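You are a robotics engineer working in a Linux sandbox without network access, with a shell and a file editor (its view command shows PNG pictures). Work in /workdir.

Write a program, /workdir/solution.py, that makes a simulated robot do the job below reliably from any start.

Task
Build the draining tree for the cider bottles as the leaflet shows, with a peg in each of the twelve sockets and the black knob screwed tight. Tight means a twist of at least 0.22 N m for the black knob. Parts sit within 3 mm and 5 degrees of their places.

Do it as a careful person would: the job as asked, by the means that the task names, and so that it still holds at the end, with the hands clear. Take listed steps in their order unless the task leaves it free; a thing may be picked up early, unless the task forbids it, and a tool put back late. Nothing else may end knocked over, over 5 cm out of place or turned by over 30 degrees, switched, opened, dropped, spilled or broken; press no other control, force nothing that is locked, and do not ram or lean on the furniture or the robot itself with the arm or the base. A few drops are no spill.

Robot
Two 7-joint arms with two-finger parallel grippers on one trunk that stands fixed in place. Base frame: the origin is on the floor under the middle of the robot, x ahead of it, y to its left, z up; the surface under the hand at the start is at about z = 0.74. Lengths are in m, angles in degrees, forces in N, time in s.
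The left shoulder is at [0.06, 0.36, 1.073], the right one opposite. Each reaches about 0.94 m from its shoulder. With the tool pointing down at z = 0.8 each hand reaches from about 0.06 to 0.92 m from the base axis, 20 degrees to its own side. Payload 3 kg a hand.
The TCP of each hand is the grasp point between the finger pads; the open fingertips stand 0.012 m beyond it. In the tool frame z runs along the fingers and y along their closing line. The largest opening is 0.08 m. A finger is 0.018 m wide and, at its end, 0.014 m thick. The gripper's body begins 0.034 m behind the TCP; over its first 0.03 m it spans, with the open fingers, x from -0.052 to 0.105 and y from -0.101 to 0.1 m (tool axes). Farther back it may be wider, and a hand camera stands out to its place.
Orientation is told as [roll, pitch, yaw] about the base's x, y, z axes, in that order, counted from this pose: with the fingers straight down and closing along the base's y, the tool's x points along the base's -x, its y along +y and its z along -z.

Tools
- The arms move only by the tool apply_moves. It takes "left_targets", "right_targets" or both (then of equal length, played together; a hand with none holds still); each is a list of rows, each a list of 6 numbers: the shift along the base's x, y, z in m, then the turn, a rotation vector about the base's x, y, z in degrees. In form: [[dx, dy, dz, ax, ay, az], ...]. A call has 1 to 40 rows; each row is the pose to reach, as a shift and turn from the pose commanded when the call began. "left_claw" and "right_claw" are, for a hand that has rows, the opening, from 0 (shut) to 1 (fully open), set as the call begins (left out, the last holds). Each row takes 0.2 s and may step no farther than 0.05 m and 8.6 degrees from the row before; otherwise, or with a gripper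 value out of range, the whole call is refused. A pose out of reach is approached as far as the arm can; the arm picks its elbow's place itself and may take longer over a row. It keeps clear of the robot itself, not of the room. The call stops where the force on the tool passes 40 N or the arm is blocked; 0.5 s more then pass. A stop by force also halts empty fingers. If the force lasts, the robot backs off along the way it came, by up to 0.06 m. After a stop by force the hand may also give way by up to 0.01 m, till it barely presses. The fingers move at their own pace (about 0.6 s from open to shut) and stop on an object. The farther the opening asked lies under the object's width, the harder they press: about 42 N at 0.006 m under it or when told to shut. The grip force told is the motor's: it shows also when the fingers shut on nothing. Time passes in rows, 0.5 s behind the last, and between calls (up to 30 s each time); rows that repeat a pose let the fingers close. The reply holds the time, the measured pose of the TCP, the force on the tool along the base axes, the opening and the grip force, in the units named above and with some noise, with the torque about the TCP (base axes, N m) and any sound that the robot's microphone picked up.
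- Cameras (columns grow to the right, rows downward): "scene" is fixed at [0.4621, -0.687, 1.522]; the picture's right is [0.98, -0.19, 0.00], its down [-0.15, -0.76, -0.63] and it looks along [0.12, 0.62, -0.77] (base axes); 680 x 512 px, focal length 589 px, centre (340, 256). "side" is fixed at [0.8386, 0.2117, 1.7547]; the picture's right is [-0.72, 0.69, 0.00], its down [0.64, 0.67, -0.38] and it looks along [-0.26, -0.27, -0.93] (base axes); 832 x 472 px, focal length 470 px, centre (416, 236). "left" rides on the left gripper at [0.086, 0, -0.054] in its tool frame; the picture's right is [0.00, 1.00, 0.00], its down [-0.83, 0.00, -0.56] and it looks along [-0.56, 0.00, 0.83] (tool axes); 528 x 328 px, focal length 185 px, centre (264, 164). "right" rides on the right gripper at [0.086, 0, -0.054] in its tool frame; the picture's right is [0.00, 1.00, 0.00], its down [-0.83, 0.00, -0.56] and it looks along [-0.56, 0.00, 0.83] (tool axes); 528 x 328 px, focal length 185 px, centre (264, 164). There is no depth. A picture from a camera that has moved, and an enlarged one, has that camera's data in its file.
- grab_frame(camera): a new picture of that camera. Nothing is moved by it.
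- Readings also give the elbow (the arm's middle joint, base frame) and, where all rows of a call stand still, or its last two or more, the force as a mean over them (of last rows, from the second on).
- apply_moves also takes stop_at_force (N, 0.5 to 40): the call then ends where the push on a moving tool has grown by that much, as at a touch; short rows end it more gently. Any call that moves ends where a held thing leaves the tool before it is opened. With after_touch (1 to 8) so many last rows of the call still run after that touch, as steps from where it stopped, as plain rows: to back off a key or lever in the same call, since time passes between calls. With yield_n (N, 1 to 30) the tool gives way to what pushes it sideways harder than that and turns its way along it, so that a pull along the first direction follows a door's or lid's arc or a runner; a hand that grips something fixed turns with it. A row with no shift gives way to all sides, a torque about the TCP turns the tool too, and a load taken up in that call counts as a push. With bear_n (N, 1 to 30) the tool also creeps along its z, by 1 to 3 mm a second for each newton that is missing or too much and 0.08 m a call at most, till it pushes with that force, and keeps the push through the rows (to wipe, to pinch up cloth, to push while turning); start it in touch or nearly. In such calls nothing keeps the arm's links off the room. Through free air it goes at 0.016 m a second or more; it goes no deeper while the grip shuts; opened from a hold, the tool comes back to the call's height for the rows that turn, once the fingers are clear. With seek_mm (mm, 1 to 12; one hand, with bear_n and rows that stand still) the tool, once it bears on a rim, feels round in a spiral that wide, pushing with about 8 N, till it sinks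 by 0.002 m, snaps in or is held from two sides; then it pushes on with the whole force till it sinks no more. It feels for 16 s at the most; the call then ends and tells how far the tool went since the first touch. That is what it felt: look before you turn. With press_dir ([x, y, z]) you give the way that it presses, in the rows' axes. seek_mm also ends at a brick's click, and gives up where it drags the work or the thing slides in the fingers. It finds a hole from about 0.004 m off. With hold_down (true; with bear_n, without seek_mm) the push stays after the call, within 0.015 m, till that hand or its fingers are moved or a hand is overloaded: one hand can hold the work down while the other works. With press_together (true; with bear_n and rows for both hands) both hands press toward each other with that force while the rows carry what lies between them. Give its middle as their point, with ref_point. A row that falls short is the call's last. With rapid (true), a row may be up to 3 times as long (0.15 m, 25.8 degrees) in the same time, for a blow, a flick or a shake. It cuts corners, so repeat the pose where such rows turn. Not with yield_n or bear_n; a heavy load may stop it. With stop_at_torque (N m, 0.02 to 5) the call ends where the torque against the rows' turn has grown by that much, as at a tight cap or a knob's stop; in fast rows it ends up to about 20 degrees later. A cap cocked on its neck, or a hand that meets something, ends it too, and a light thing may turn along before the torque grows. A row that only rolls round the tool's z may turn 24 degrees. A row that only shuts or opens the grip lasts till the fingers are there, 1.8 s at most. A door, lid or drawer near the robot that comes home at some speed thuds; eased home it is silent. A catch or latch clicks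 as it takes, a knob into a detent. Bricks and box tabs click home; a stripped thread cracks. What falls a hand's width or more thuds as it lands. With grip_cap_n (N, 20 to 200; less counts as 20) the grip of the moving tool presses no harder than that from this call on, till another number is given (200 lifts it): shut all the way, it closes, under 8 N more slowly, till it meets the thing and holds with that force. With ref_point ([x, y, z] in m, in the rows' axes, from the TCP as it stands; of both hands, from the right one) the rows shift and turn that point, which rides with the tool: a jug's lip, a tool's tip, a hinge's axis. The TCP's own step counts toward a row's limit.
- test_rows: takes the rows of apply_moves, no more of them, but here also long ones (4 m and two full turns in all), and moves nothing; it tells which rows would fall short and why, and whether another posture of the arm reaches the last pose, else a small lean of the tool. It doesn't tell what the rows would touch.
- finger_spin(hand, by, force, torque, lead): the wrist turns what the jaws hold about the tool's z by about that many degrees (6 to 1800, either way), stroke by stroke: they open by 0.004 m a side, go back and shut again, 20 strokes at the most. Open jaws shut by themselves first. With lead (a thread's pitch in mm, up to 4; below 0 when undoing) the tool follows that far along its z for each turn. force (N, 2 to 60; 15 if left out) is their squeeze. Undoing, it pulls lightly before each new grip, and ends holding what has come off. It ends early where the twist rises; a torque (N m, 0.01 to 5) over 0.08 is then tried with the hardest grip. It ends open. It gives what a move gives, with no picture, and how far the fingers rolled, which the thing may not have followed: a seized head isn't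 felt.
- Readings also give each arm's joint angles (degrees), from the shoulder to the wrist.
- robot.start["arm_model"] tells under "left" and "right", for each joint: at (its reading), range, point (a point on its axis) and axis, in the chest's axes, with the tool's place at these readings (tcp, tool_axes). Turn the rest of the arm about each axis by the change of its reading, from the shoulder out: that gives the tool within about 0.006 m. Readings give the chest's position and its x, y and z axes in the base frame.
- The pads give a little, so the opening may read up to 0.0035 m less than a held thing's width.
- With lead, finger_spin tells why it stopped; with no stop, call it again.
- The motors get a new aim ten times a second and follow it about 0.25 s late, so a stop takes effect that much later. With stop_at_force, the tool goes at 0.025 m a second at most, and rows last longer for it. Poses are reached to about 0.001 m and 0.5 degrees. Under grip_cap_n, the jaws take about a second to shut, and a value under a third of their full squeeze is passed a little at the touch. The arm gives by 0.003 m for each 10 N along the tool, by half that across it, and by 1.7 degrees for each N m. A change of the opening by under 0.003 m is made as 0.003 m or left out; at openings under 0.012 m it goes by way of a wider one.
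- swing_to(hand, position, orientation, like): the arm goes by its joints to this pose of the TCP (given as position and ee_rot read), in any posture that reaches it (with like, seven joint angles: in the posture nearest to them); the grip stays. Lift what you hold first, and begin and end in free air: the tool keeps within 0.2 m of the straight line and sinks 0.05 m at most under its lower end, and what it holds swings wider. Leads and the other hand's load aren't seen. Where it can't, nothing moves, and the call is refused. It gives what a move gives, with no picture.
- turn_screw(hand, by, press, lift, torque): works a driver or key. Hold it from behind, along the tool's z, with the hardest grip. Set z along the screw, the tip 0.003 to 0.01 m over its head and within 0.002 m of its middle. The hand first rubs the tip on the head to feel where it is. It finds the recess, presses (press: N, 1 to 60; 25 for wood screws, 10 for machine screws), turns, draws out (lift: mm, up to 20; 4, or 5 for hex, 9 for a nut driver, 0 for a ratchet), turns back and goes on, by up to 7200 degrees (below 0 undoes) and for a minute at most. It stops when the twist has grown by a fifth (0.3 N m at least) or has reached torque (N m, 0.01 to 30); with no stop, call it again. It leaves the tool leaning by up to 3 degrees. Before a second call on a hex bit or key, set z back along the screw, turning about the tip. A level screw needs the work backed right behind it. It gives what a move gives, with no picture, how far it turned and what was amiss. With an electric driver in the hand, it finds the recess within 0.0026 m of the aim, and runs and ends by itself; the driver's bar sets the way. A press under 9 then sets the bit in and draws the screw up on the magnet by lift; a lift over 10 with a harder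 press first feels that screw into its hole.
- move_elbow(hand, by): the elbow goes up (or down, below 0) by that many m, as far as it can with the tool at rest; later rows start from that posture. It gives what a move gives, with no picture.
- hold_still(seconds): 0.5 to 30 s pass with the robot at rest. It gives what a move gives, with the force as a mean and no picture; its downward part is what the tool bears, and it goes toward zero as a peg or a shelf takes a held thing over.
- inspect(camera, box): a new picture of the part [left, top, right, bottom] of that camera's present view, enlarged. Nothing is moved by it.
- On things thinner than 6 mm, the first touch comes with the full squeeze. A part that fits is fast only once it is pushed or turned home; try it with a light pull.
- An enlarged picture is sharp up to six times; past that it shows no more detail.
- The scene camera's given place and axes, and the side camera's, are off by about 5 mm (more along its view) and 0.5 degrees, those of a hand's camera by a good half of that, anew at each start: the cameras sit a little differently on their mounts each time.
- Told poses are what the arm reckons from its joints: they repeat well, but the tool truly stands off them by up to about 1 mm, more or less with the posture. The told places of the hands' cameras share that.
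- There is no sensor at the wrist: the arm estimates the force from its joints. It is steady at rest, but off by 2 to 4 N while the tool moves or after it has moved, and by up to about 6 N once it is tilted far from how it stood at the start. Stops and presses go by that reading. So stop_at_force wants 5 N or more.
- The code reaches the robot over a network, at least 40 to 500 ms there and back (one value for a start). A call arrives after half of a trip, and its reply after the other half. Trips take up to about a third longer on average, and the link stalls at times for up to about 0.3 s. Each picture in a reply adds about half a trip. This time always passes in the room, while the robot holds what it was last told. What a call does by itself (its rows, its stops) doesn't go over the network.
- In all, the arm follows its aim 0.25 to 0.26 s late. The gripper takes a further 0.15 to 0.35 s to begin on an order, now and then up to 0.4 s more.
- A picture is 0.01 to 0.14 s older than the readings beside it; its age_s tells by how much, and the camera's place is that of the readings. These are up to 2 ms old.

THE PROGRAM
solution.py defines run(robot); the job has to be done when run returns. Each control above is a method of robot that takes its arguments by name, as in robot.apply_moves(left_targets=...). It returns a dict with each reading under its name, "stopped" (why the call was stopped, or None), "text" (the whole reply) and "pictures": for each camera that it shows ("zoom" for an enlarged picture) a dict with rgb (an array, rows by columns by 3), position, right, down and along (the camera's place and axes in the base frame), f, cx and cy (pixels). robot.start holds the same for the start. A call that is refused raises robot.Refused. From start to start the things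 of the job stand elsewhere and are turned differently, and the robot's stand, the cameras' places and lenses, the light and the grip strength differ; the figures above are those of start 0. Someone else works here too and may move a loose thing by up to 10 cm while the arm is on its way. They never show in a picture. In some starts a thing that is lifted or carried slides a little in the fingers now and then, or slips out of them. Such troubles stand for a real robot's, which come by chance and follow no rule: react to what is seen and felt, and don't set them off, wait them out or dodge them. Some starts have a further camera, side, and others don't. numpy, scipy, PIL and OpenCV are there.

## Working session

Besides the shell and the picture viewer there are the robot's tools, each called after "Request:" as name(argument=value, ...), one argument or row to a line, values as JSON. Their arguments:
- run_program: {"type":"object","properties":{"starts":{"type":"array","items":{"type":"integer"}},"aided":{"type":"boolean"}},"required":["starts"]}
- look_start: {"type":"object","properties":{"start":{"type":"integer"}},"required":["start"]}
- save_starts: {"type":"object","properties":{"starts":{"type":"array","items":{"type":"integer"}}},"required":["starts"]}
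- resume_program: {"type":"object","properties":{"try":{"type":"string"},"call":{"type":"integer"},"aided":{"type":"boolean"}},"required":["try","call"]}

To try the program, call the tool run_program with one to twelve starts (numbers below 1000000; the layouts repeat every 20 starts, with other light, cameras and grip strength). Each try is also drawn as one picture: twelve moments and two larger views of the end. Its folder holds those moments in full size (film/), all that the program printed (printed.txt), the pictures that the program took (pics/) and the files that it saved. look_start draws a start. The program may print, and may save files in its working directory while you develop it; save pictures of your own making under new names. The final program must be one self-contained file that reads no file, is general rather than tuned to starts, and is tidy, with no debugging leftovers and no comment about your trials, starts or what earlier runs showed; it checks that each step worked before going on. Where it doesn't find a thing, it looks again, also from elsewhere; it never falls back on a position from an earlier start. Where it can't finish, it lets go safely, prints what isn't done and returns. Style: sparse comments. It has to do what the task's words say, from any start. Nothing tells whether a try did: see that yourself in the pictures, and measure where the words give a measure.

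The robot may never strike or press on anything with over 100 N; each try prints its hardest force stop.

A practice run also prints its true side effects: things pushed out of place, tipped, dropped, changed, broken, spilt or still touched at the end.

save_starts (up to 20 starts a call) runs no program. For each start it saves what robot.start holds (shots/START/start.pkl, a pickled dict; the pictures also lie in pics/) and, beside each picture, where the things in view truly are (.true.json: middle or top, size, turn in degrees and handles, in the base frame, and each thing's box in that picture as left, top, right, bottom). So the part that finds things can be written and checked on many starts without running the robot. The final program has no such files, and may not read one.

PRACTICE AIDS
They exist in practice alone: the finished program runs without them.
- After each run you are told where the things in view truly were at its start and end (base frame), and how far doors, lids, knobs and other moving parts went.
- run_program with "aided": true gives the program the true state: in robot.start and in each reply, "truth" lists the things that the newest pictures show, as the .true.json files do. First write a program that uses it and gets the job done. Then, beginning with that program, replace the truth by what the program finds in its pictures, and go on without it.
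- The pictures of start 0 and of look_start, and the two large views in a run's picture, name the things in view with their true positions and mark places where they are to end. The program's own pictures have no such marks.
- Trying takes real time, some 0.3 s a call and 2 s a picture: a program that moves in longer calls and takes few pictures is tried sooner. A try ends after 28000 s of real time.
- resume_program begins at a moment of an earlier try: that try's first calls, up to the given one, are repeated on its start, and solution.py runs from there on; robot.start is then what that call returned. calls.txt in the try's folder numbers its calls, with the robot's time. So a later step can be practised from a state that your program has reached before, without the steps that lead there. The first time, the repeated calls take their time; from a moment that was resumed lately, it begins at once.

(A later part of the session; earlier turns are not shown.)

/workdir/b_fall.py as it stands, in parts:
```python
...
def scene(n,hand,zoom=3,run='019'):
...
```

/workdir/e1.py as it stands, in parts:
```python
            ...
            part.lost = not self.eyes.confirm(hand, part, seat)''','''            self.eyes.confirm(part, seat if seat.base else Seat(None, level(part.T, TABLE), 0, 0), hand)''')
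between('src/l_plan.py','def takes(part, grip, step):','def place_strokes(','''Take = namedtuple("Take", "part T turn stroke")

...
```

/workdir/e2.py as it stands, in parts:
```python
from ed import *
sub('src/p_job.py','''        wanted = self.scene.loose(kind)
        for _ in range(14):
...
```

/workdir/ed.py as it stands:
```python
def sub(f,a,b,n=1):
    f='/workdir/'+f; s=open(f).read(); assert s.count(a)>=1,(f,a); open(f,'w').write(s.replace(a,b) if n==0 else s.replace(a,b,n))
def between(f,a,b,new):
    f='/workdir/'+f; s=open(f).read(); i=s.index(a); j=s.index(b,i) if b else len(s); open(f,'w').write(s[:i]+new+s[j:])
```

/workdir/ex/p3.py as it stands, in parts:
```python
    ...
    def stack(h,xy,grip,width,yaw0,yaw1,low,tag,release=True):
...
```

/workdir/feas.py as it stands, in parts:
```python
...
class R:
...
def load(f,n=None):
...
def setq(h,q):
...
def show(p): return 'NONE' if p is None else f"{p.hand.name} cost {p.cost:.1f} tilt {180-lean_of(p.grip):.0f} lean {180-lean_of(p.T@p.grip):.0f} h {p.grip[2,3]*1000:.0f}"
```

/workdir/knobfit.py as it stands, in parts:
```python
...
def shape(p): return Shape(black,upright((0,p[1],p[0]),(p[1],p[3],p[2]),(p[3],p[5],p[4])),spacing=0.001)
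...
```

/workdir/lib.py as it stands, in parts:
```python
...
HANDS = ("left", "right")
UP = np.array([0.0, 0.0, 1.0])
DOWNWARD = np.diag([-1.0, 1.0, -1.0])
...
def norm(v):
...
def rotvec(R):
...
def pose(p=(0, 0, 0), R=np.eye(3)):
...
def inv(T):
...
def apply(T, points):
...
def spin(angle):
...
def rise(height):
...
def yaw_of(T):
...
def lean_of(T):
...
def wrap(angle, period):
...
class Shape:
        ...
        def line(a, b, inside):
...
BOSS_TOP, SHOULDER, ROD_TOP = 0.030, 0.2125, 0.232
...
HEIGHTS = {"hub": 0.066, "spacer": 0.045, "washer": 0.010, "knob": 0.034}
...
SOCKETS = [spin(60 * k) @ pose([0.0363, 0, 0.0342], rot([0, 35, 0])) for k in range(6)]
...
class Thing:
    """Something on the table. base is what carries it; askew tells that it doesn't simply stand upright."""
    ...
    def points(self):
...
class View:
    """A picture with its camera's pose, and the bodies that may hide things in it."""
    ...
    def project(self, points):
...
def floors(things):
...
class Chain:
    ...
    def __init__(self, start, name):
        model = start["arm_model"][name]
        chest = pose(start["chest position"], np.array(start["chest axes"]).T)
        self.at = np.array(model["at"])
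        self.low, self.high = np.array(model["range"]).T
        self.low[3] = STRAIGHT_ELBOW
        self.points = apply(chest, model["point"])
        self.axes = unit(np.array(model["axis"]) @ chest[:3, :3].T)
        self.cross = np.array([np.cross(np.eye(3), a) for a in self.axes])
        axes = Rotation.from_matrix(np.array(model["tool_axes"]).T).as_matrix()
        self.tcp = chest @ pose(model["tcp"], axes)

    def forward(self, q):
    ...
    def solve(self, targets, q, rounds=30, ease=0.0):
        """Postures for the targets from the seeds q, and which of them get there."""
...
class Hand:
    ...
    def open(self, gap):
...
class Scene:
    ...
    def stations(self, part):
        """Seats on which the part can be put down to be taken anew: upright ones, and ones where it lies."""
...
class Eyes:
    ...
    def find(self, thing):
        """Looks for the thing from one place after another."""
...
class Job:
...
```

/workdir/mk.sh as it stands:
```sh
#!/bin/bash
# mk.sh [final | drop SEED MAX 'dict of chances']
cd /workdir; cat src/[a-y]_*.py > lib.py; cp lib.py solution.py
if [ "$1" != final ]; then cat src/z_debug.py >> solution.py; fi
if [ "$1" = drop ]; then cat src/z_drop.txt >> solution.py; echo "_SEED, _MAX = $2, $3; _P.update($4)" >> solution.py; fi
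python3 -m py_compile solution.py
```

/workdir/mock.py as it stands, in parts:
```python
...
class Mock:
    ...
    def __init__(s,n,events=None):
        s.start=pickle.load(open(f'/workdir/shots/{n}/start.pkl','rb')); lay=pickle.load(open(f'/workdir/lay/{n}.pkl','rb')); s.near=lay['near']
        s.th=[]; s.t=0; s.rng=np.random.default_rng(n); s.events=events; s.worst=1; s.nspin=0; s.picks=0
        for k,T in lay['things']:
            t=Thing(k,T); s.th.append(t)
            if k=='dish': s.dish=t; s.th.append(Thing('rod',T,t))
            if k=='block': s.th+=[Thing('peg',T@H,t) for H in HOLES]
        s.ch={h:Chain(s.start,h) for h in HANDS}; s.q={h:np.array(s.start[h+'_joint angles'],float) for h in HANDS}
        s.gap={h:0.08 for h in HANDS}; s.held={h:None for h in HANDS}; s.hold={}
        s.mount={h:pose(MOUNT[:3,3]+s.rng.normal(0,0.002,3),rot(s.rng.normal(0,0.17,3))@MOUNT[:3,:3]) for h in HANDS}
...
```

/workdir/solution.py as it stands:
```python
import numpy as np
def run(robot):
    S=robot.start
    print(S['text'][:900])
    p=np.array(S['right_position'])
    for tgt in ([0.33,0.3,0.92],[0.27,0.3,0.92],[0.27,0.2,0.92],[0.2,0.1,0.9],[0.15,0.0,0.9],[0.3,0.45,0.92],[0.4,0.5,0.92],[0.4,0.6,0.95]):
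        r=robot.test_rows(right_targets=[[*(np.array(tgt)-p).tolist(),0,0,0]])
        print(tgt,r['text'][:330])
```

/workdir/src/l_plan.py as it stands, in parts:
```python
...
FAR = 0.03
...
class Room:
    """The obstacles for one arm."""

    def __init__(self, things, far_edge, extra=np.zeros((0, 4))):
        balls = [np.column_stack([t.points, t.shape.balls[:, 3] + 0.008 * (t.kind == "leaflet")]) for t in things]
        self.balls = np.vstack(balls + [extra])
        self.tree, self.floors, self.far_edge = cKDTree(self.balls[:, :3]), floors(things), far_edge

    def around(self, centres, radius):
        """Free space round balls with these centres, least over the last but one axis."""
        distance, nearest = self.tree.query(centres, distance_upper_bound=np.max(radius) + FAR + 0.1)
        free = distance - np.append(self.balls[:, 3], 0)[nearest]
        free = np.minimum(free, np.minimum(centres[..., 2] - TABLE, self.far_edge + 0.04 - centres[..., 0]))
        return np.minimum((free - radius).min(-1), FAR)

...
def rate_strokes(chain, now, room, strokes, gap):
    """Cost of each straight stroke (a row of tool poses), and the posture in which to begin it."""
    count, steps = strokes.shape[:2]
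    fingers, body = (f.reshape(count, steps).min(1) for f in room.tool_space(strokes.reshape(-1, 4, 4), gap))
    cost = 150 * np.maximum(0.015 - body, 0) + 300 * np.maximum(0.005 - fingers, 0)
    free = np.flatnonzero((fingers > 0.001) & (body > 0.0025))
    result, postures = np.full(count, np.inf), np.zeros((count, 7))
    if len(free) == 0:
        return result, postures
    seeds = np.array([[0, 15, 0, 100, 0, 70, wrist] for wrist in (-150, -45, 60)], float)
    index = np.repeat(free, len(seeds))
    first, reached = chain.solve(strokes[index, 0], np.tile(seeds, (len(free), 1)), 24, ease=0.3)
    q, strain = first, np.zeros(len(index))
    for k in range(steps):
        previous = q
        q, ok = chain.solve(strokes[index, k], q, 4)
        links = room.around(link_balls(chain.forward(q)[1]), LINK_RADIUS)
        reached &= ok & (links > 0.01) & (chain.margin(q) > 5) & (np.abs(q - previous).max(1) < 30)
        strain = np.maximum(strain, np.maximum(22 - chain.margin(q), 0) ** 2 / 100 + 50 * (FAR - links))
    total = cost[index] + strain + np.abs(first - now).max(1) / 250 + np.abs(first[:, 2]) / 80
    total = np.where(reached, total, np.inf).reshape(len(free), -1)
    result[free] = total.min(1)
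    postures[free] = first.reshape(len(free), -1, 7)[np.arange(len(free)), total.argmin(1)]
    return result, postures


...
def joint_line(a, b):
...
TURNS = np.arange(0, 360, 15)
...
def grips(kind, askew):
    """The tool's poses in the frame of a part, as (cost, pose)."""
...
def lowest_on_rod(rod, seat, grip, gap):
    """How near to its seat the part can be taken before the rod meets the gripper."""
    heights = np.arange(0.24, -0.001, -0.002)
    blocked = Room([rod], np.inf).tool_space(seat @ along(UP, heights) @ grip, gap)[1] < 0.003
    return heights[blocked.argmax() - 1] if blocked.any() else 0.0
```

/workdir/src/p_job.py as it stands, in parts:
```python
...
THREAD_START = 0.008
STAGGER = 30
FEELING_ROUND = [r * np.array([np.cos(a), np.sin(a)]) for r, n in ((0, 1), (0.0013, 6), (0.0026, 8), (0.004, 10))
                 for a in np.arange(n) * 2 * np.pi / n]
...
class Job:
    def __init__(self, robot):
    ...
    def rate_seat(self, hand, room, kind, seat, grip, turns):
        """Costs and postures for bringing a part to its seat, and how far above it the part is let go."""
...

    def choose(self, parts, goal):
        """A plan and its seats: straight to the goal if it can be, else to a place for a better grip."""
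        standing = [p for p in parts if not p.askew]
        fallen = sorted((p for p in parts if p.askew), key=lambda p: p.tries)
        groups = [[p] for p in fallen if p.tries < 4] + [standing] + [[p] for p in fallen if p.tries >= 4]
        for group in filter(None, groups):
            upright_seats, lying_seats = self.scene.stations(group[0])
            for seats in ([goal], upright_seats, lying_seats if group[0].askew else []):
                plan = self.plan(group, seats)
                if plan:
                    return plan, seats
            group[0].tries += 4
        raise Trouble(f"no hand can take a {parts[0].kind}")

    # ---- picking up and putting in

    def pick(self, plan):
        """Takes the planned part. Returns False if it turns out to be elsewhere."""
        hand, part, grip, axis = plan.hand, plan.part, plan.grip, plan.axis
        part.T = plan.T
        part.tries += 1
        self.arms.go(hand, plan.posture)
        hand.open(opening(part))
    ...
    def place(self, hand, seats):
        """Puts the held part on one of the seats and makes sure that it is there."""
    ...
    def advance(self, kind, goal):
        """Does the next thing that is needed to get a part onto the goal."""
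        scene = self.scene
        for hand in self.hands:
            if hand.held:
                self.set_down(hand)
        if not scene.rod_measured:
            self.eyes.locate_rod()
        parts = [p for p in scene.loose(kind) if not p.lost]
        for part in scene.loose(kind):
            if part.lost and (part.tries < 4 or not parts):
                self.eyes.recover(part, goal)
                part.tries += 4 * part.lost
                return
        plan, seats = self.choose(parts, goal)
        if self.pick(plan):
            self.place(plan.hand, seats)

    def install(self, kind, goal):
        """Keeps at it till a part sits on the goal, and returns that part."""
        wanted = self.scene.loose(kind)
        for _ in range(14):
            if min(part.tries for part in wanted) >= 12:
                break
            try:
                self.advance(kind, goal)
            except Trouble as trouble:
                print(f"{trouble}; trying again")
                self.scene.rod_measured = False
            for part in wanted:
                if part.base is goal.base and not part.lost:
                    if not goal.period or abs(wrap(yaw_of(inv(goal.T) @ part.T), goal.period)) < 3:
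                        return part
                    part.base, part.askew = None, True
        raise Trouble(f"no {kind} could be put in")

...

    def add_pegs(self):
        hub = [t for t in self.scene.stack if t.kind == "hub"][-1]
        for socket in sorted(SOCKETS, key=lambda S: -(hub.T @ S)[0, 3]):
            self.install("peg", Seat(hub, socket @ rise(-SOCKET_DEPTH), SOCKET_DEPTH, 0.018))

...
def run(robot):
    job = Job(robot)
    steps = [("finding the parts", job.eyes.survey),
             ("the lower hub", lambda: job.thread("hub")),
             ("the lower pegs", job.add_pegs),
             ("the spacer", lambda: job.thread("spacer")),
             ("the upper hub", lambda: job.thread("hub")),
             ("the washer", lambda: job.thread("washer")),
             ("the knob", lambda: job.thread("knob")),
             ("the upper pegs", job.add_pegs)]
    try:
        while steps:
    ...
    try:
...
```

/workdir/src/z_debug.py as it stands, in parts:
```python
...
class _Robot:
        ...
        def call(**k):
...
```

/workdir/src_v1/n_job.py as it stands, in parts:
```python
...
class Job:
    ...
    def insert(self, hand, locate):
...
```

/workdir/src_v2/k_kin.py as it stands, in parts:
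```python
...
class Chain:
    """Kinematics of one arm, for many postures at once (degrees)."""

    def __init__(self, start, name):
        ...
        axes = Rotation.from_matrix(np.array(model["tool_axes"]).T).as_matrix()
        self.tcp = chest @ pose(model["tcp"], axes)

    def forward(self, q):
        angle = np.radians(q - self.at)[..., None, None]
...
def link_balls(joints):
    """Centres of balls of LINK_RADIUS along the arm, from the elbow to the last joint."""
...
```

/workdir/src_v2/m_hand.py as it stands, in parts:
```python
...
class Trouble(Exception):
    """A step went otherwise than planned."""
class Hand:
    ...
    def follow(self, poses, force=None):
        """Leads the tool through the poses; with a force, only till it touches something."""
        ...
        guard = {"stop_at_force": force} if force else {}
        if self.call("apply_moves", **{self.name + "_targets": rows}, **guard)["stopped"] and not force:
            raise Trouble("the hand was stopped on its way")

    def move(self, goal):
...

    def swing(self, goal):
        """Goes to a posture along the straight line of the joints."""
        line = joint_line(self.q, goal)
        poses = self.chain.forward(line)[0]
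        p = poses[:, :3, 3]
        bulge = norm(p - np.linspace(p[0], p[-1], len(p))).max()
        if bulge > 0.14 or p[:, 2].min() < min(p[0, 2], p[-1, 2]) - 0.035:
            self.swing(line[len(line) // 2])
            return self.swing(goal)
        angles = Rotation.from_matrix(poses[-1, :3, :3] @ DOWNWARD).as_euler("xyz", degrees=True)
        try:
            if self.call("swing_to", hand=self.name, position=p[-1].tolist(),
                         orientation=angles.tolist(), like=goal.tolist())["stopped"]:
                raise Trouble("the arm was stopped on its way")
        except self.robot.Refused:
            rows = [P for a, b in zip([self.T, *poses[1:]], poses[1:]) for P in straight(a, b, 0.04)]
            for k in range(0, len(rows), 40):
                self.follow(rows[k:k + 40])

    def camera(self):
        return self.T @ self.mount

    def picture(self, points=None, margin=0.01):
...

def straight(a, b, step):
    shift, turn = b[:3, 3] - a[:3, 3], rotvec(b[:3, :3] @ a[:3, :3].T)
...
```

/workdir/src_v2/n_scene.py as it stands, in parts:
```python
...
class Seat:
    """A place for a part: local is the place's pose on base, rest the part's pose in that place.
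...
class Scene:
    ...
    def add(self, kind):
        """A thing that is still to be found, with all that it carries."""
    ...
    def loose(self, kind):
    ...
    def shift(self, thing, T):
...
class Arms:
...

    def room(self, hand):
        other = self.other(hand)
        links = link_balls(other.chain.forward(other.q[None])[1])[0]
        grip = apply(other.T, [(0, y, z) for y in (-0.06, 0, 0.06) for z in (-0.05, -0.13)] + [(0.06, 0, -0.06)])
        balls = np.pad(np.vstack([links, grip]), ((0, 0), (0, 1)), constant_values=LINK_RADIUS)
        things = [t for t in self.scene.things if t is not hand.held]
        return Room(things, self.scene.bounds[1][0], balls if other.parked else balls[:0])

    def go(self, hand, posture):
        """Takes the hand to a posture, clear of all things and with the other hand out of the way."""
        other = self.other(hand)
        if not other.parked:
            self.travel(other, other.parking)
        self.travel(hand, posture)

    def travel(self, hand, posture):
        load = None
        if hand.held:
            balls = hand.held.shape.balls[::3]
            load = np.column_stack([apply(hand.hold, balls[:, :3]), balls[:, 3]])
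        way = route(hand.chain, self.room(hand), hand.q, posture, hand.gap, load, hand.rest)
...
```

Request:
resume_program(
  try="021_start6",
  call=161,
)

```text
start 6: the program ran to its end; ended at 244 s after 8 calls; force stops 0; side effects: bt peg02 is still touched; picture: runs/022_start6/film.png
truly, at the start (base frame, m): enamel drip dish middle [0.401, 0.078, 0.856], turned -91.0 degrees; six-socket hub middle [0.55, 0.385, 0.773], turned 43.0 degrees; tree peg middle [0.393, 0.433, 0.799], turned -101.0 degrees; tree peg middle [0.384, 0.386, 0.799], turned -101.0 degrees; tree peg middle [0.374, 0.338, 0.799], turned -101.0 degrees; tree peg middle [0.44, 0.423, 0.799], turned -101.0 degrees; tree peg middle [0.431, 0.376, 0.799], turned -101.0 degrees; tree peg middle [0.421, 0.329, 0.799], turned -101.0 degrees; six-socket hub middle [0.608, -0.001, 0.773], turned -71.0 degrees; tree peg middle [0.358, -0.095, 0.799], turned -93.0 degrees; tree peg middle [0.356, -0.143, 0.799], turned -93.0 degrees; tree peg middle [0.353, -0.191, 0.799], turned -93.0 degrees; tree peg middle [0.406, -0.097, 0.799], turned -93.0 degrees; tree peg middle [0.404, -0.145, 0.799], turned -93.0 degrees; tree peg middle [0.401, -0.193, 0.799], turned -93.0 degrees; blue spacer middle [0.374, 0.233, 0.762], turned -134.0 degrees
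truly, at the end (base frame, m): enamel drip dish middle [0.308, 0.084, 0.856], turned -90.0 degrees; six-socket hub middle [0.309, 0.084, 0.803], turned 31.0 degrees; tree peg middle [0.393, 0.433, 0.799], turned -101.0 degrees; tree peg middle [0.384, 0.386, 0.799], turned -101.0 degrees; tree peg middle [0.374, 0.338, 0.858], turned -101.0 degrees; tree peg middle [0.44, 0.423, 0.799], turned -101.0 degrees; tree peg middle [0.431, 0.376, 0.799], turned -101.0 degrees; tree peg middle [0.308, 0.136, 0.824], turned -72.0 degrees; six-socket hub middle [0.608, -0.001, 0.773], turned -71.0 degrees; tree peg middle [0.355, 0.059, 0.824], turned -48.0 degrees; tree peg middle [0.356, -0.142, 0.799], turned -93.0 degrees; tree peg middle [0.354, -0.19, 0.799], turned -93.0 degrees; tree peg middle [0.31, 0.032, 0.824], turned -83.0 degrees; tree peg middle [0.264, 0.057, 0.824], turned 174.0 degrees; tree peg middle [0.354, 0.111, 0.824], turned -36.0 degrees; blue spacer middle [0.374, 0.233, 0.762], turned -134.0 degrees
time_s: 243.3
left_position: [0.2698, 0.6201, 1.1599]
left_ee_rot: [-0.3, 0.0, 30.1]
left_ft_force: [-1.2, 0.8, -0.4]
left_wrist_torque: [0.11, 0.05, 0.02]
left_finger_gap: 0.0254
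left_grasp_force: 0.1
left_joint angles: [-41.5, -41.7, -7.5, 143.0, -4.8, 78.5, -16.1]
left_elbow: [-0.0592, 0.269, 1.363]
right_position: [0.3749, 0.338, 0.8896]
right_ee_rot: [-0.1, -0.1, 18.6]
right_ft_force: [0.5, -0.6, -2.3]
right_wrist_torque: [-0.1, -0.03, -0.17]
right_finger_gap: 0.0092
right_grasp_force: 25.8
right_joint angles: [63.2, 52.0, 4.1, 65.9, -3.7, 62.2, 48.8]
right_elbow: [0.1901, -0.09, 1.2032]
right joints allow a turn about the tool's z of: [80.0, -270.0]
chest position: [0.0001, 0.0001, 1.073]
chest axes: [[1.0, 0.0, -0.0001], [0.0, 1.0, -0.0001], [0.0001, 0.0001, 1.0]]
[0.33, 0.3, 0.92] every row is in reach
[0.27, 0.3, 0.92] every row is in reach
[0.27, 0.2, 0.92] every row is in reach
[0.2, 0.1, 0.9] every row is in reach
[0.15, 0.0, 0.9] every row is in reach
[0.3, 0.45, 0.92] right hand would fall short: row 1 (row 1: the arm is stretched; short by 0.064 m and 0.0 degrees; no clear posture reaches the last pose from here)
[0.4, 0.5, 0.92] right hand would fall short: row 1 (row 1: the arm is stretched; short by 0.124 m and 0.0 degrees; no clear posture reaches the last pose from here)
[0.4, 0.6, 0.95] right hand would fall short: row 1 (row 1: the arm is stretched; short by 0.226 m and 0.0 degrees; no clear posture reaches the last pose from here)
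```

```bash
cd /workdir; ./mk.sh final; cat >> solution.py <<'E'

def run(robot):
    job=Job(robot); h=job.hands[1]; home=h.q; T0=h.T
    def test(T):
        r=robot.test_rows(right_targets=[[*(T-h.T)[:3,3].tolist(),*rotvec(T[:3,:3]@h.T[:3,:3].T).tolist()]]); return r['text']
    def sw(q):
        T=h.chain.forward(np.array([q],float))[0][0]; a=Rotation.from_matrix(T[:3,:3]@DOWNWARD).as_euler('xyz',degrees=True)
        try: h.call('swing_to',hand='right',position=T[:3,3].tolist(),orientation=a.tolist(),like=list(map(float,q))); return f'ok {np.abs(h.q-q).max():.0f}'
        except robot.Refused as e: return 'REF '+str(e)[:40]
    G=[[69.1,18.,12.4,123.,-42.2,61.3,4.5],[43.7,40.9,48.,108.6,-64.3,57.7,19.2],[63.,41.2,8.9,82.6,-16.7,90.5,31.],[41.5,4.3,37.7,126.3,-63.5,36.2,20.4]]
    for q in G: print(test(h.chain.forward(np.array([q]))[0][0])[30:200])
    up=h.chain.solve((rise(0.12)@T0)[None],home[None],10)[0][0]
    print('up',sw(up)); mid=np.array([30,0,0,110,0,70,0.]); print('mid',sw(mid))
    for q in G:
        q=np.array(q); q=h.chain.solve(rise(0.1)@h.chain.forward(q[None])[0],q[None],10)[0][0]
        print('raised goal',sw(q),sw(mid))
    for y in (-0.5,-0.36,-0.2,-0.1,0,0.1,0.2,0.3):
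        out=[]
        for x in (0.28,0.24,0.2,0.16,0.12,0.08):
            t=test(pose([x,y,0.92],DOWNWARD)); out.append('.' if 'every' in t else t[t.find('1: ')+3:][:28])
        print(y,out)
E
python3 - <<'E'
import cv2,json
im=cv2.imread('/workdir/start0/pics/000_side.png'); im2=cv2.imread('/workdir/shots/6/pics/000_scene.png')
import glob; print(glob.glob('/workdir/shots/6/pics/*'))
E
```

```text
['/workdir/shots/6/pics/000_scene.png', '/workdir/shots/6/pics/000_left.json', '/workdir/shots/6/pics/000_left.png', '/workdir/shots/6/pics/000_side.true.json', '/workdir/shots/6/pics/000_scene.json', '/workdir/shots/6/pics/000_scene.true.json', '/workdir/shots/6/pics/000_right.true.json', '/workdir/shots/6/pics/000_right.png', '/workdir/shots/6/pics/000_left.true.json', '/workdir/shots/6/pics/000_side.json', '/workdir/shots/6/pics/000_right.json', '/workdir/shots/6/pics/000_side.png']
```

Request:
resume_program(
  try="021_start6",
  call=161,
)

```text
start 6: the program crashed; ended at 243 s after 0 calls; force stops 0; side effects: bt peg02 is still touched; picture: runs/023_start6/film.png
truly, at the start (base frame, m): enamel drip dish middle [0.401, 0.078, 0.856], turned -91.0 degrees; six-socket hub middle [0.55, 0.385, 0.773], turned 43.0 degrees; tree peg middle [0.393, 0.433, 0.799], turned -101.0 degrees; tree peg middle [0.384, 0.386, 0.799], turned -101.0 degrees; tree peg middle [0.374, 0.338, 0.799], turned -101.0 degrees; tree peg middle [0.44, 0.423, 0.799], turned -101.0 degrees; tree peg middle [0.431, 0.376, 0.799], turned -101.0 degrees; tree peg middle [0.421, 0.329, 0.799], turned -101.0 degrees; six-socket hub middle [0.608, -0.001, 0.773], turned -71.0 degrees; tree peg middle [0.358, -0.095, 0.799], turned -93.0 degrees; tree peg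 middle [0.356, -0.143, 0.799], turned -93.0 degrees; tree peg middle [0.353, -0.191, 0.799], turned -93.0 degrees; tree peg middle [0.406, -0.097, 0.799], turned -93.0 degrees; tree peg middle [0.404, -0.145, 0.799], turned -93.0 degrees; tree peg middle [0.401, -0.193, 0.799], turned -93.0 degrees; blue spacer middle [0.374, 0.233, 0.762], turned -134.0 degrees
truly, at the end (base frame, m): enamel drip dish middle [0.308, 0.084, 0.856], turned -90.0 degrees; six-socket hub middle [0.309, 0.084, 0.803], turned 31.0 degrees; tree peg middle [0.393, 0.433, 0.799], turned -101.0 degrees; tree peg middle [0.384, 0.386, 0.799], turned -101.0 degrees; tree peg middle [0.374, 0.338, 0.857], turned -101.0 degrees; tree peg middle [0.44, 0.423, 0.799], turned -101.0 degrees; tree peg middle [0.431, 0.376, 0.799], turned -101.0 degrees; tree peg middle [0.308, 0.136, 0.824], turned -72.0 degrees; six-socket hub middle [0.608, -0.001, 0.773], turned -71.0 degrees; tree peg middle [0.355, 0.059, 0.824], turned -48.0 degrees; tree peg middle [0.356, -0.142, 0.799], turned -93.0 degrees; tree peg middle [0.354, -0.19, 0.799], turned -93.0 degrees; tree peg middle [0.31, 0.032, 0.824], turned -83.0 degrees; tree peg middle [0.264, 0.057, 0.824], turned 174.0 degrees; tree peg middle [0.354, 0.111, 0.824], turned -36.0 degrees; blue spacer middle [0.374, 0.233, 0.762], turned -134.0 degrees
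Traceback (most recent call last):
  File "solution.py", line 1793, in run
    job=Job(robot); h=job.hands[1]; home=h.q; T0=h.T
  File "solution.py", line 1537, in __init__
    self.arms = Arms(robot, self.scene)
                ~~~~^^^^^^^^^^^^^^^^^^^
  File "solution.py", line 1199, in __init__
    self.hands, self.scene = [Hand(robot, name, reading) for name in HANDS], scene
                              ~~~~^^^^^^^^^^^^^^^^^^^^^^
  File "solution.py", line 973, in __init__
    self.lens = robot.start["pictures"][name]
                ~~~~~~~~~~~~~~~~~~~~~~~^^^^^^
KeyError: 'left'
```

```bash
cd /workdir; python3 - <<'E'
import pickle,numpy as np,json
S=pickle.load(open('shots/6/start.pkl','rb'))
m=json.loads(json.dumps(S['arm_model'],default=lambda a:np.asarray(a).tolist()))
s=open('solution.py').read()
s=s.replace("def run(robot):\n    job=Job(robot); h=","def run(robot):\n    robot.start['arm_model']="+repr(m)+"\n    robot.start['pictures']={'left':None,'right':None}\n    job=Job(robot); h=")
open('solution.py','w').write(s)
E
cat > t13.py <<'E'
import cv2,numpy as np,pickle
from lib import *
ims=[]
for n,cam in ((6,'scene'),(6,'side')):
    P=pickle.load(open(f'shots/{n}/start.pkl','rb'))['pictures'][cam]; C=pose(P['position'],np.array([P['right'],P['down'],P['along']]).T); v=View(P,C)
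    im=P['rgb'][:,:,::-1].copy()
    def ln(a,b,c): u=v.project(np.array([a,b],float)).astype(int); cv2.line(im,tuple(u[0]),tuple(u[1]),c,1)
    for x in (-0.1,0,0.1,0.2): ln([x,-0.4,0.74],[x,0.6,0.74],(0,255,0))
    for y in (-0.36,0,0.36): ln([-0.2,y,0.74],[0.2,y,0.74],(0,255,255))
    ln([0,0,0.74],[0,0,1.2],(0,0,255)); ln([0.06,0.36,0.74],[0.06,0.36,1.07],(0,0,255))
    ims.append(cv2.resize(im,None,fx=472/im.shape[0],fy=472/im.shape[0]))
cv2.imwrite('v/a.jpg',np.hstack(ims))
E
python3 t13.py
```

```text
(no output)
```

Request:
resume_program(
  try="021_start6",
  call=161,
)

```text
start 6: the program ran to its end; ended at 268 s after 62 calls; force stops 0; side effects: bt peg02 is still touched; picture: runs/024_start6/film.png
truly, at the start (base frame, m): enamel drip dish middle [0.401, 0.078, 0.856], turned -91.0 degrees; six-socket hub middle [0.55, 0.385, 0.773], turned 43.0 degrees; tree peg middle [0.393, 0.433, 0.799], turned -101.0 degrees; tree peg middle [0.384, 0.386, 0.799], turned -101.0 degrees; tree peg middle [0.374, 0.338, 0.799], turned -101.0 degrees; tree peg middle [0.44, 0.423, 0.799], turned -101.0 degrees; tree peg middle [0.431, 0.376, 0.799], turned -101.0 degrees; tree peg middle [0.421, 0.329, 0.799], turned -101.0 degrees; six-socket hub middle [0.608, -0.001, 0.773], turned -71.0 degrees; tree peg middle [0.358, -0.095, 0.799], turned -93.0 degrees; tree peg middle [0.356, -0.143, 0.799], turned -93.0 degrees; tree peg middle [0.353, -0.191, 0.799], turned -93.0 degrees; tree peg middle [0.406, -0.097, 0.799], turned -93.0 degrees; tree peg middle [0.404, -0.145, 0.799], turned -93.0 degrees; tree peg middle [0.401, -0.193, 0.799], turned -93.0 degrees; blue spacer middle [0.374, 0.233, 0.762], turned -134.0 degrees
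truly, at the end (base frame, m): enamel drip dish middle [0.308, 0.084, 0.856], turned -90.0 degrees; six-socket hub middle [0.309, 0.084, 0.803], turned 31.0 degrees; tree peg middle [0.393, 0.433, 0.799], turned -101.0 degrees; tree peg middle [0.384, 0.386, 0.799], turned -101.0 degrees; tree peg middle [0.546, -0.078, 1.095], turned -95.0 degrees; tree peg middle [0.44, 0.423, 0.799], turned -101.0 degrees; tree peg middle [0.431, 0.376, 0.799], turned -101.0 degrees; tree peg middle [0.308, 0.136, 0.824], turned -72.0 degrees; six-socket hub middle [0.608, -0.001, 0.773], turned -71.0 degrees; tree peg middle [0.355, 0.059, 0.824], turned -48.0 degrees; tree peg middle [0.356, -0.142, 0.799], turned -93.0 degrees; tree peg middle [0.354, -0.19, 0.799], turned -93.0 degrees; tree peg middle [0.31, 0.032, 0.824], turned -83.0 degrees; tree peg middle [0.264, 0.057, 0.824], turned 174.0 degrees; tree peg middle [0.354, 0.111, 0.824], turned -36.0 degrees; blue spacer middle [0.374, 0.233, 0.762], turned -134.0 degrees
ow 1 (row 1: the arm would meet the other arm; short by 0.096 m and 34.0 degrees; no clear posture reaches the last pose from here; it does with the tool turned by [2.0, 
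ow 1 (row 1: the arm would meet the other arm; short by 0.149 m and 56.0 degrees; no clear posture reaches the last pose from here; it does with the tool turned by [27.0,

ow 1 (row 1: the arm would meet the other arm; short by 0.116 m and 45.0 degrees; no clear posture reaches the last pose from here; it does with the tool turned by [-5.0,
up ok 0
mid ok 3
raised goal ok 3 ok 6
raised goal REF it found no way there; nothing moved ok 5
raised goal ok 2 ok 1
raised goal ok 1 ok 14
-0.5 ['.', 'joint 2, 4 at its end (1 is ', 'joint 2, 4 at its end (1 is ', 'joint 2, 4 at its end (1 is ', 'joint 2, 4 at its end (1 is ', 'joint 2, 4 at its end (1 is ']
-0.36 ['joint 2, 4 at its end (1 is ', 'joint 2, 4 at its end (1 is ', 'joint 2, 4 at its end (1 is ', 'joint 2, 4 at its end (1 is ', 'joint 4 at its end (1 is at ', 'joint 4 at its end (1 is at ']
-0.2 ['.', 'joint 2, 4 at its end (1 is ', 'joint 2, 4 at its end (1 is ', 'joint 2, 4 at its end (1 is ', 'joint 2, 4 at its end (1 is ', 'joint 2, 4 at its end (1 is ']
-0.1 ['.', '.', '.', '.', '.', '.']
0 ['.', '.', '.', '.', '.', '.']
0.1 ['.', '.', '.', '.', '.', '.']
0.2 ['.', '.', '.', 'the arm would meet the other', 'the arm would meet the other', 'the arm would meet the other']
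0.3 ['.', 'the arm would meet the other', 'the arm would meet the other', 'the arm would meet the other', 'the arm would meet the other', 'the arm would meet the other']
```

View /workdir/v/a.jpg

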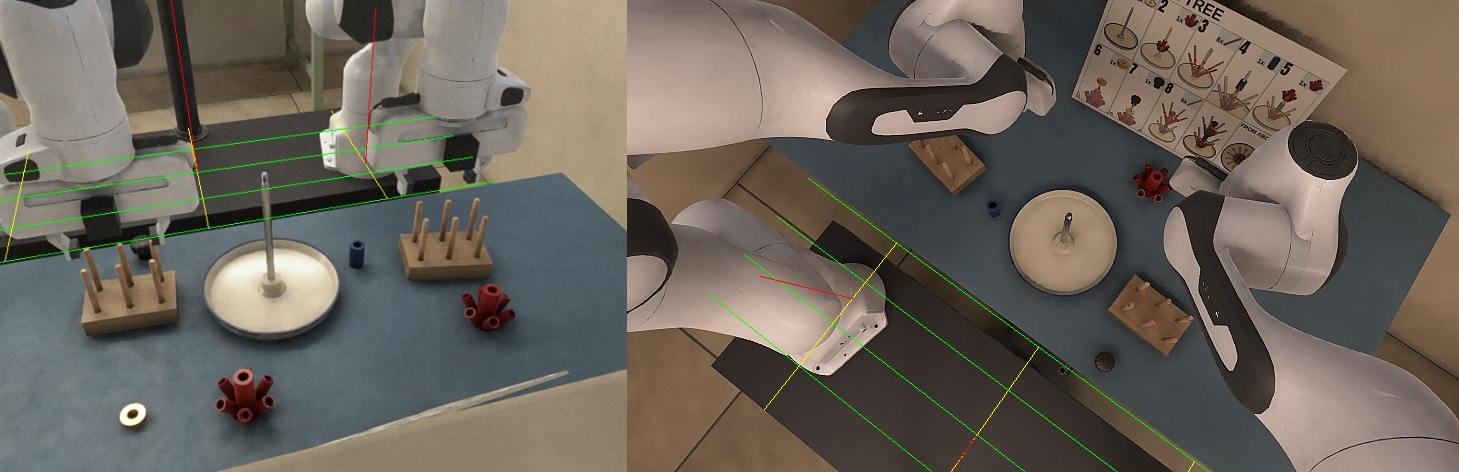

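```bash
cd /workdir; cat > e3.py <<'E'
from ed import *
sub('src/l_plan.py','''    def __init__(self, things, far_edge, extra=np.zeros((0, 4))):
        balls = [np.column_stack([t.points, t.shape.balls[:, 3] + 0.008 * (t.kind == "leaflet")]) for t in things]
        self.balls = np.vstack(balls + [extra])
        self.tree, self.floors, self.far_edge = cKDTree(self.balls[:, :3]), floors(things), far_edge
''','''    def __init__(self, things, far_edge=np.inf, robot=((0, 0, 0, 0),)):
        balls = [np.column_stack([t.points, t.shape.balls[:, 3] + 0.008 * (t.kind == "leaflet")]) for t in things]
        self.robot, self.balls = np.array(robot), np.vstack(balls + [robot])
        self.tree, self.floors, self.far_edge = cKDTree(self.balls[:, :3]), floors(things), far_edge
''')
sub('src/l_plan.py','''distance_upper_bound=np.max(radius) + FAR + 0.1)
        free = distance - np.append(self.balls[:, 3], 0)[nearest]
''','''distance_upper_bound=np.max(radius) + 2 * FAR)
        free = distance - np.append(self.balls[:, 3], 0)[nearest]
        free = np.minimum(free, (norm(centres[..., None, :] - self.robot[:, :3]) - self.robot[:, 3]).min(-1))
''')
sub('src/l_plan.py','Room([rod], np.inf)','Room([rod])')
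sub('src/l_plan.py','''    total = np.where(reached''','''    total += sum(4 * (np.abs(first - q).max(1) < 20) for q in chain.shunned)
    total = np.where(reached''')
sub('src/k_kin.py','''        self.tcp = chest @ pose(model["tcp"], axes)
''','''        self.tcp = chest @ pose(model["tcp"], axes)
        self.shunned = []
''')
sub('src/k_kin.py','''(degrees)."""''','''(degrees). Near the shunned ones something went wrong."""''')
between('src/n_scene.py','    def room(self, hand):','    def travel(','''    def room(self, hand):
        """The things and the parts of the robot that this hand has to keep clear of."""
        other = self.other(hand)
        robot = [(*h.chain.points[1] - depth * UP, 0.13 if h is other else 0.1) for h in self.hands for depth in (0.1, 0.2, 0.3)]
        robot.append((*other.chain.points[1], 0.175))
        if other.parked:
            joints = other.chain.forward(other.q[None])[1]
            grip = apply(other.T, [(0, y, z) for y in (-0.06, 0, 0.06) for z in (-0.05, -0.13)] + [(0.06, 0, -0.06)])
            robot += [(*p, 0.1) for p in (*link_balls(joints)[0], *np.linspace(joints[0, 1], joints[0, 3], 5), *grip)]
        return Room([t for t in self.scene.things if t is not hand.held], self.scene.bounds[1][0], robot)

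    def go(self, hand, posture):
        """Takes the hand to a posture, clear of all things and with the other hand out of the way."""
        other = self.other(hand)
        if not other.parked:
            self.travel(other, other.parking)
        self.aim = hand.chain, posture
        self.travel(hand, posture)

''')
sub('src/n_scene.py','''name in HANDS], scene
''','''name in HANDS], scene
        self.aim = None
''')
between('src/m_hand.py','    def swing(self, goal):','    def camera(','''    def swing(self, goal):
        """Goes to a posture along the straight line of the joints, in as many legs as keep the tool to that line."""
        line = joint_line(self.q, goal)
        poses, first = self.chain.forward(line)[0], 0
        while first < len(line) - 1:
            last = next(k for k in range(len(line) - 1, first, -1) if nearly_straight(poses[first:k + 1, :3, 3]))
            self.leg(line[last], poses[first:last + 1])
            first = last

    def leg(self, goal, poses):
        angles = Rotation.from_matrix(poses[-1, :3, :3] @ DOWNWARD).as_euler("xyz", degrees=True)
        try:
            self.call("swing_to", hand=self.name, position=poses[-1, :3, 3].tolist(),
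                      orientation=angles.tolist(), like=goal.tolist())
        except self.robot.Refused:
            rows = [P for a, b in zip([self.T, *poses[1:]], poses[1:]) for P in straight(a, b, 0.04)]
            for k in range(0, len(rows), 8):
                self.follow(rows[k:k + 8])
        if np.abs(self.T - poses[-1]).max() > 0.03:
            raise Trouble("the arm didn't get where it was sent")

''')
sub('src/m_hand.py','''        if self.call("apply_moves", **{self.name + "_targets": rows}, **guard)["stopped"] and not force:
            raise Trouble("the hand was stopped on its way")
''','''        stopped = self.call("apply_moves", **{self.name + "_targets": rows}, **guard)["stopped"]
        if not force if stopped else norm((self.T - poses[-1])[:3, 3]) > 0.01:
            raise Trouble("the hand didn't get where it was sent")
''')
sub('src/m_hand.py','''def straight(a, b, step):''','''def nearly_straight(path):
    bulge = norm(path - np.linspace(path[0], path[-1], len(path))).max()
    return bulge < 0.14 and path[:, 2].min() > min(path[0, 2], path[-1, 2]) - 0.035


def straight(a, b, step):''')
sub('src/p_job.py','''                self.scene.rod_measured = False
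''','''                self.scene.rod_measured = False
                self.arms.shun()
''')
sub('src/p_job.py','''        wanted = self.scene.loose(kind)
''','''        wanted = self.scene.loose(kind)
        for hand in self.hands:
            hand.chain.shunned.clear()
''')
sub('src/n_scene.py','''    def travel(self, hand''','''    def shun(self):
        """Has the planning turn from the posture that a hand was last sent to."""
        chain, posture = self.aim
        chain.shunned.append(posture)

    def travel(self, hand''')
sub('src/n_scene.py','self.aim = None','self.aim = self.hands[0].chain, self.hands[0].q')
E
python3 e3.py; ./mk.sh; cat >> feas.py <<'E'
def layout(n,move={}):
    lay=pickle.load(open(f'/workdir/lay/{n}.pkl','rb')); job=Job(R(n)); S=job.scene; S.bounds=(np.array([lay['near'],-0.6]),np.array([lay['near']+0.72,0.7]))
    for k,T in lay['things']:
        if k=='leaflet': S.all.append(Thing(k,T)); continue
        t=S.add(k); S.shift(t,pose([*move.get(k,(0,0)),0])@T); t.lost=False
    for h in job.hands: setq(h,h.parking)
    return job
def put(job,kind,yaw=0):
    S=job.scene; t=S.loose(kind)[0]; t.T=pose(S.dish.T[:3,3]+UP*(BOSS_TOP+sum(HEIGHTS[x.kind] for x in S.stack)))@spin(yaw); t.base=S.dish; S.stack.append(t); return t
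def fill(job,hub,ks):
    for k in ks: p=job.scene.loose('peg')[0]; p.T=hub.T@SOCKETS[k]@rise(-0.03); p.base=hub
def sock(hub,k): return Seat(hub,SOCKETS[k]@rise(-0.03),0.03,0.018)
E
ls lay; cat > t14.py <<'E'
from feas import *
for n,dx in ((2,0),(2,0.065),(2,0.1),(2,0.14)):
  for tier in (0,1):
    out=[]
    for yaw in (-30,-20,-10,0,10,20,30):
        job=layout(n,dict(dish=(dx,0))); S=job.scene; S.all=[t for t in S.all if t.kind!='leaflet']; hub=put(job,'hub',yaw+30*tier)
        if tier: fill(job,hub,range(6)); put(job,'spacer'); hub=put(job,'hub',yaw); put(job,'washer'); put(job,'knob')
        best=(np.inf,)
        for h in job.hands:
            room=job.arms.room(h)
            for b,g in grips('peg',False):
                c=job.rate_seat(h,room,'peg',sock(hub,0),g,TURNS)[0].min()+b
                if c<best[0]: best=(c,h.name[0],round(180-lean_of(g)))
        out.append(f'{best[0]:.1f}{best[1:]}')
    print(n,S.dish.T[:2,3].round(3),tier,out)
E
export OMP_NUM_THREADS=1 OPENBLAS_NUM_THREADS=1; time python3 t14.py; grep -h 'survey' runs/021_start11/log.txt; grep -h 'plan' runs/01[0-7]_start11/log.txt | head -3 | cut -c1-150;  grep -h 'bring last' runs/01[0-7]_start11/log.txt | head -3
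```

```text
0.pkl
1.pkl
2.pkl
3.pkl
4.pkl
5.pkl
6.pkl
7.pkl
8.pkl
9.pkl
2 [ 0.686 -0.008] 0 ["1.3('r', 30)", "2.1('r', 45)", "2.2('r', 60)", 'inf()', "2.2('l', 60)", "2.1('l', 60)", "1.3('l', 30)"]
2 [ 0.686 -0.008] 1 ["1.1('r', 30)", "1.1('r', 30)", "1.5('r', 45)", "1.5('r', 45)", "1.5('l', 45)", "1.1('l', 30)", "1.1('l', 30)"]
2 [ 0.751 -0.008] 0 ["2.2('r', 60)", "2.8('r', 60)", 'inf()', 'inf()', 'inf()', "3.4('l', 60)", "2.2('l', 60)"]
2 [ 0.751 -0.008] 1 ["1.5('r', 45)", "1.5('r', 45)", "3.0('r', 60)", "3.0('r', 60)", "3.0('l', 60)", "1.6('l', 45)", "1.5('l', 45)"]
2 [ 0.786 -0.008] 0 ["2.5('r', 60)", 'inf()', 'inf()', 'inf()', 'inf()', 'inf()', "2.9('l', 60)"]
2 [ 0.786 -0.008] 1 ["2.0('r', 45)", "2.8('r', 60)", "3.3('r', 60)", 'inf()', 'inf()', "2.8('l', 60)", "2.1('l', 60)"]
2 [ 0.826 -0.008] 0 ['inf()', 'inf()', 'inf()', 'inf()', 'inf()', 'inf()', 'inf()']
2 [ 0.826 -0.008] 1 ["3.5('r', 60)", 'inf()', 'inf()', 'inf()', 'inf()', 'inf()', "4.4('l', 60)"]
[29|23] survey (array([ 0.4, -0.6]), array([1.1, 0.6])) leaflet[910.  44.] dish[752.7   7.7] rod[752.7   7.7] block[526.  243.1] block[ 552.  -226.2] hub[787.6 247.2] hub[ 823.5 -232.7] spacer[581.5   9. ] washer[ 653.8 -354.8] knob[ 588.1 -404.9] cpu 16.5
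[9|20] plan hub right cost 5.16 lean 55 at[ 822.8 -233.3  740. ] q[  -7.   58.    9.   64.   51.   70. -115.] cpu 1.1
[50|37] plan peg left cost 2.41 lean 60 at[511.4 294.9 744. ] q[  -9.    9.    0.  146.   85.   59. -151.] cpu 1.4
[80|55] plan peg right cost 2.39 lean 60 at[ 507.4 -257.1  744. ] q[  -0.    6.    0.  150.  103.   51. -153.] cpu 1.5
[35|32] bring last 0 q[  10.   47.   10.   61.   49.   76. -102.] gap 0.0253 cpu 0.4
[72|50] bring last 0 q[  3.  72.  14.  47.  66.  69. -79.] gap 0.0093 cpu 0.5
[103|68] bring last 0 q[  4.  72.  16.  46.  66.  67. -78.] gap 0.0093 cpu 0.5
real	0m41.723s
user	0m41.415s
sys	0m0.200s
```

```bash
cd /workdir; cat > e4.py <<'E'
from ed import *
between('src/p_job.py','    def choose(self','    # ---- picking up','''    def options(self, parts, goal):
        """Parts and seats for them, the most wanted first: the goal, else a place for a better grip."""
        fallen = sorted((p for p in parts if p.askew), key=lambda p: p.tries)
        groups = [[p] for p in fallen]
        groups.insert(sum(p.tries < 4 for p in fallen), [p for p in parts if not p.askew])
        for group in filter(None, groups):
            yield group, [goal]
            for part in [p for p in group if not p.base]:
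                for seats in self.scene.stations(part)[:1 + part.askew]:
                    yield [part], seats
                part.tries += 4

''')
sub('src/p_job.py','''        plan, seats = self.choose(parts, goal)
        if self.pick(plan):
            self.place(plan.hand, seats)
''','''        for group, seats in self.options(parts, goal):
            plan = self.plan(group, seats)
            if plan:
                return self.pick(plan) and self.place(plan.hand, seats)
        raise Trouble(f"no hand can take a {kind}")
''')
between('src/p_job.py','    def install(self','    def add_pegs(','''    def install(self, kind, goal, slack=180):
        """Keeps at it till a part sits on the goal, turned to within slack, and returns that part."""
        wanted = self.scene.loose(kind)
        for hand in self.hands:
            hand.chain.shunned.clear()
        for _ in range(14):
            try:
                self.advance(kind, goal)
            except Trouble as trouble:
                print(f"{trouble}; trying again")
                self.scene.rod_measured = False
                self.arms.shun()
            for part in [p for p in wanted if p.base is goal.base]:
                if abs(wrap(yaw_of(inv(goal.T) @ part.T), 60)) < slack:
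                    return part
                part.base, part.askew = None, True
            if min(part.tries for part in wanted) >= 20:
                break
        raise Trouble(f"no {kind} could be put in")

    # ---- the leaflet's steps

    def thread(self, kind, yaw=0, slack=180):
        height = BOSS_TOP + sum(HEIGHTS[t.kind] for t in self.scene.stack)
        entry = ROD_TOP - height
        seat = Seat(self.scene.dish, rise(height) @ spin(yaw), entry, 0.018 if entry > 0.05 else 0.003, 60 * (kind == "hub"))
        self.scene.stack.append(self.install(kind, seat, slack))

    def lower_hub(self):
        """No socket is to point straight away from the robot, where the arms reach least."""
        self.thread("hub", 30 - yaw_of(self.scene.dish.T), 12)

    def upper_hub(self):
        """Its sockets go between those of the lower hub."""
        self.thread("hub", yaw_of(inv(self.scene.dish.T) @ self.scene.stack[0].T) + 30, 3)

''')
sub('src/p_job.py','lambda: job.thread("hub")),\n             ("the lower pegs"','job.lower_hub),\n             ("the lower pegs"')
sub('src/p_job.py','lambda: job.thread("hub")),','job.upper_hub),')
sub('src/p_job.py','STAGGER = 30\n','')
sub('src/p_job.py','''            if min(part.tries for part in wanted) >= 20:''','''            if min(part.tries for part in wanted) >= 24:''')
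E
python3 e4.py; ./mk.sh; grep -h 'DROP\|recover' runs/021_start*/log.txt | cut -c1-120; cat > t15.py <<'E'
from feas import *
import glob
for f in sorted(sum([glob.glob(a) for a in sys.argv[1:]],[])):
    job,part,goal=load(f); u,l=job.scene.stations(part); out=[]
    for s in ([goal],u,l):
        p=job.plan([part],s); out.append(show(p))
        if p: break
    print(f[5:],part.kind,f'L{lean_of(part.T):.0f}',(part.middle*1000).round(),'r',round(norm((part.middle-job.scene.dish.T[:3,3])[:2])*1000),out,flush=True)
E
export OMP_NUM_THREADS=1 OPENBLAS_NUM_THREADS=1; python3 t15.py 'runs/021*/plan*.pkl'
```

```text
[50|36] DROP hub at [ 669.    45.3 1028.2] lean 1
[98|61] recover hub found L64 at[800.4 195.2 776.7] truth[0.4 0.2 0.7] dyaw 22.8 cpu 23.0
[82|46] DROP hub at [727.5 226.4 974.6] lean 10
[113|62] recover hub found L0 at[679.8 208.1 773. ] truth[0.8 0.1 0. ] dyaw 0.5 cpu 15.9
[149|75] DROP hub at [ 673.5 -104.1  945.6] lean 0
[204|98] recover hub found L0 at[624.2 -26.  773. ] truth[ 0.2 -1.   0. ] dyaw -0.4 cpu 15.2
[195|148] recover peg found L70 at[559.6 207.2 768.8] truth[-9.4  3.2  3.8] cpu 5.3
[64|40] DROP hub at [754.5 163.5 944.3] lean 0
[94|56] recover hub found L64 at[753.4 148.  776.7] truth[-0.6  0.   0.7] dyaw 22.2 cpu 15.6
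[55|36] DROP hub at [ 720.8 -114.7  980.5] lean 0
[89|54] recover hub found L127 at[716.4 -61.5 777.6] truth[-0.6  0.5 -0.4] dyaw -27.4 cpu 16.6
[134|67] DROP hub at [816.9 177.5 918.8] lean 1
[165|86] recover hub found L0 at[ 873.5 -104.8  773. ] truth[-0.5  0.2  0. ] dyaw -0.2 cpu 11.6
[66|37] DROP hub at [574.3 323.2 945.6] lean 3
[113|57] recover hub found L0 at[626.1 307.4 773. ] truth[ 0.1 -0.6  0. ] dyaw -0.1 cpu 17.4
[180|92] DROP peg at [636.9 110.3 910.6] lean 29
[227|117] recover peg found L113 at[679.5 143.4 765.2] truth[-0.5 -0.6  0.2] cpu 6.8
[65|37] DROP hub at [709.4 116.4 964.5] lean 10
[95|53] recover hub found L0 at[648.  174.9 773. ] truth[ 1.  -0.1  0. ] dyaw -0.3 cpu 14.6
[120|63] DROP hub at [610.  -69.1 965.1] lean 5
[210|102] recover hub found L66 at[721.8 132.  776.6] truth[-0.2  0.   0.6] dyaw -9.0 cpu 29.5
[65|37] DROP hub at [ 572.6 -236.6  944.3] lean 1
[100|54] recover hub found L0 at[ 576.3 -201.8  773. ] truth[0.3 0.2 0. ] dyaw -0.1 cpu 16.6
[291|161] DROP peg at [ 450.  -115.5  892. ] lean 28
[343|188] recover peg found L106 at[ 472.8 -114.5  767.5] truth[0.8 0.5 0.5] cpu 8.3
[57|37] DROP hub at [698.5 255.1 915.4] lean 0
[96|57] recover hub found L0 at[659.3 205.2 773. ] truth[0.3 0.2 0. ] dyaw 0.1 cpu 16.3
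[234|148] DROP peg at [ 610.3 -189.  1166.2] lean 40
[262|164] recover peg found L90 at[ 637.8 -197.5  744.9] truth[-0.2 -0.5 -0.1] cpu 5.4
021_start0/plan61.pkl hub L64 [800. 195. 777.] r 292 ['left cost 4.6 tilt 75 lean 18 h 58']
021_start11/plan148.pkl peg L70 [560. 207. 769.] r 277 ['left cost 3.0 tilt 90 lean 20 h 88']
021_start12/plan56.pkl hub L64 [753. 148. 777.] r 167 ['left cost 1.9 tilt 75 lean 11 h 58']
021_start2/plan54.pkl hub L127 [716. -61. 778.] r 63 ['NONE', 'NONE', 'NONE']
021_start3/plan117.pkl peg L113 [679. 143. 765.] r 118 ['left cost 4.4 tilt 90 lean 23 h 88']
021_start5/plan102.pkl hub L66 [722. 132. 777.] r 266 ['left cost 2.2 tilt 75 lean 9 h 58']
021_start7/plan188.pkl peg L106 [ 473. -114.  768.] r 99 ['right cost 3.2 tilt 45 lean 29 h 88']
021_start9/plan164.pkl peg L90 [ 638. -197.  745.] r 348 ['right cost 3.0 tilt 90 lean 0 h 88']
```

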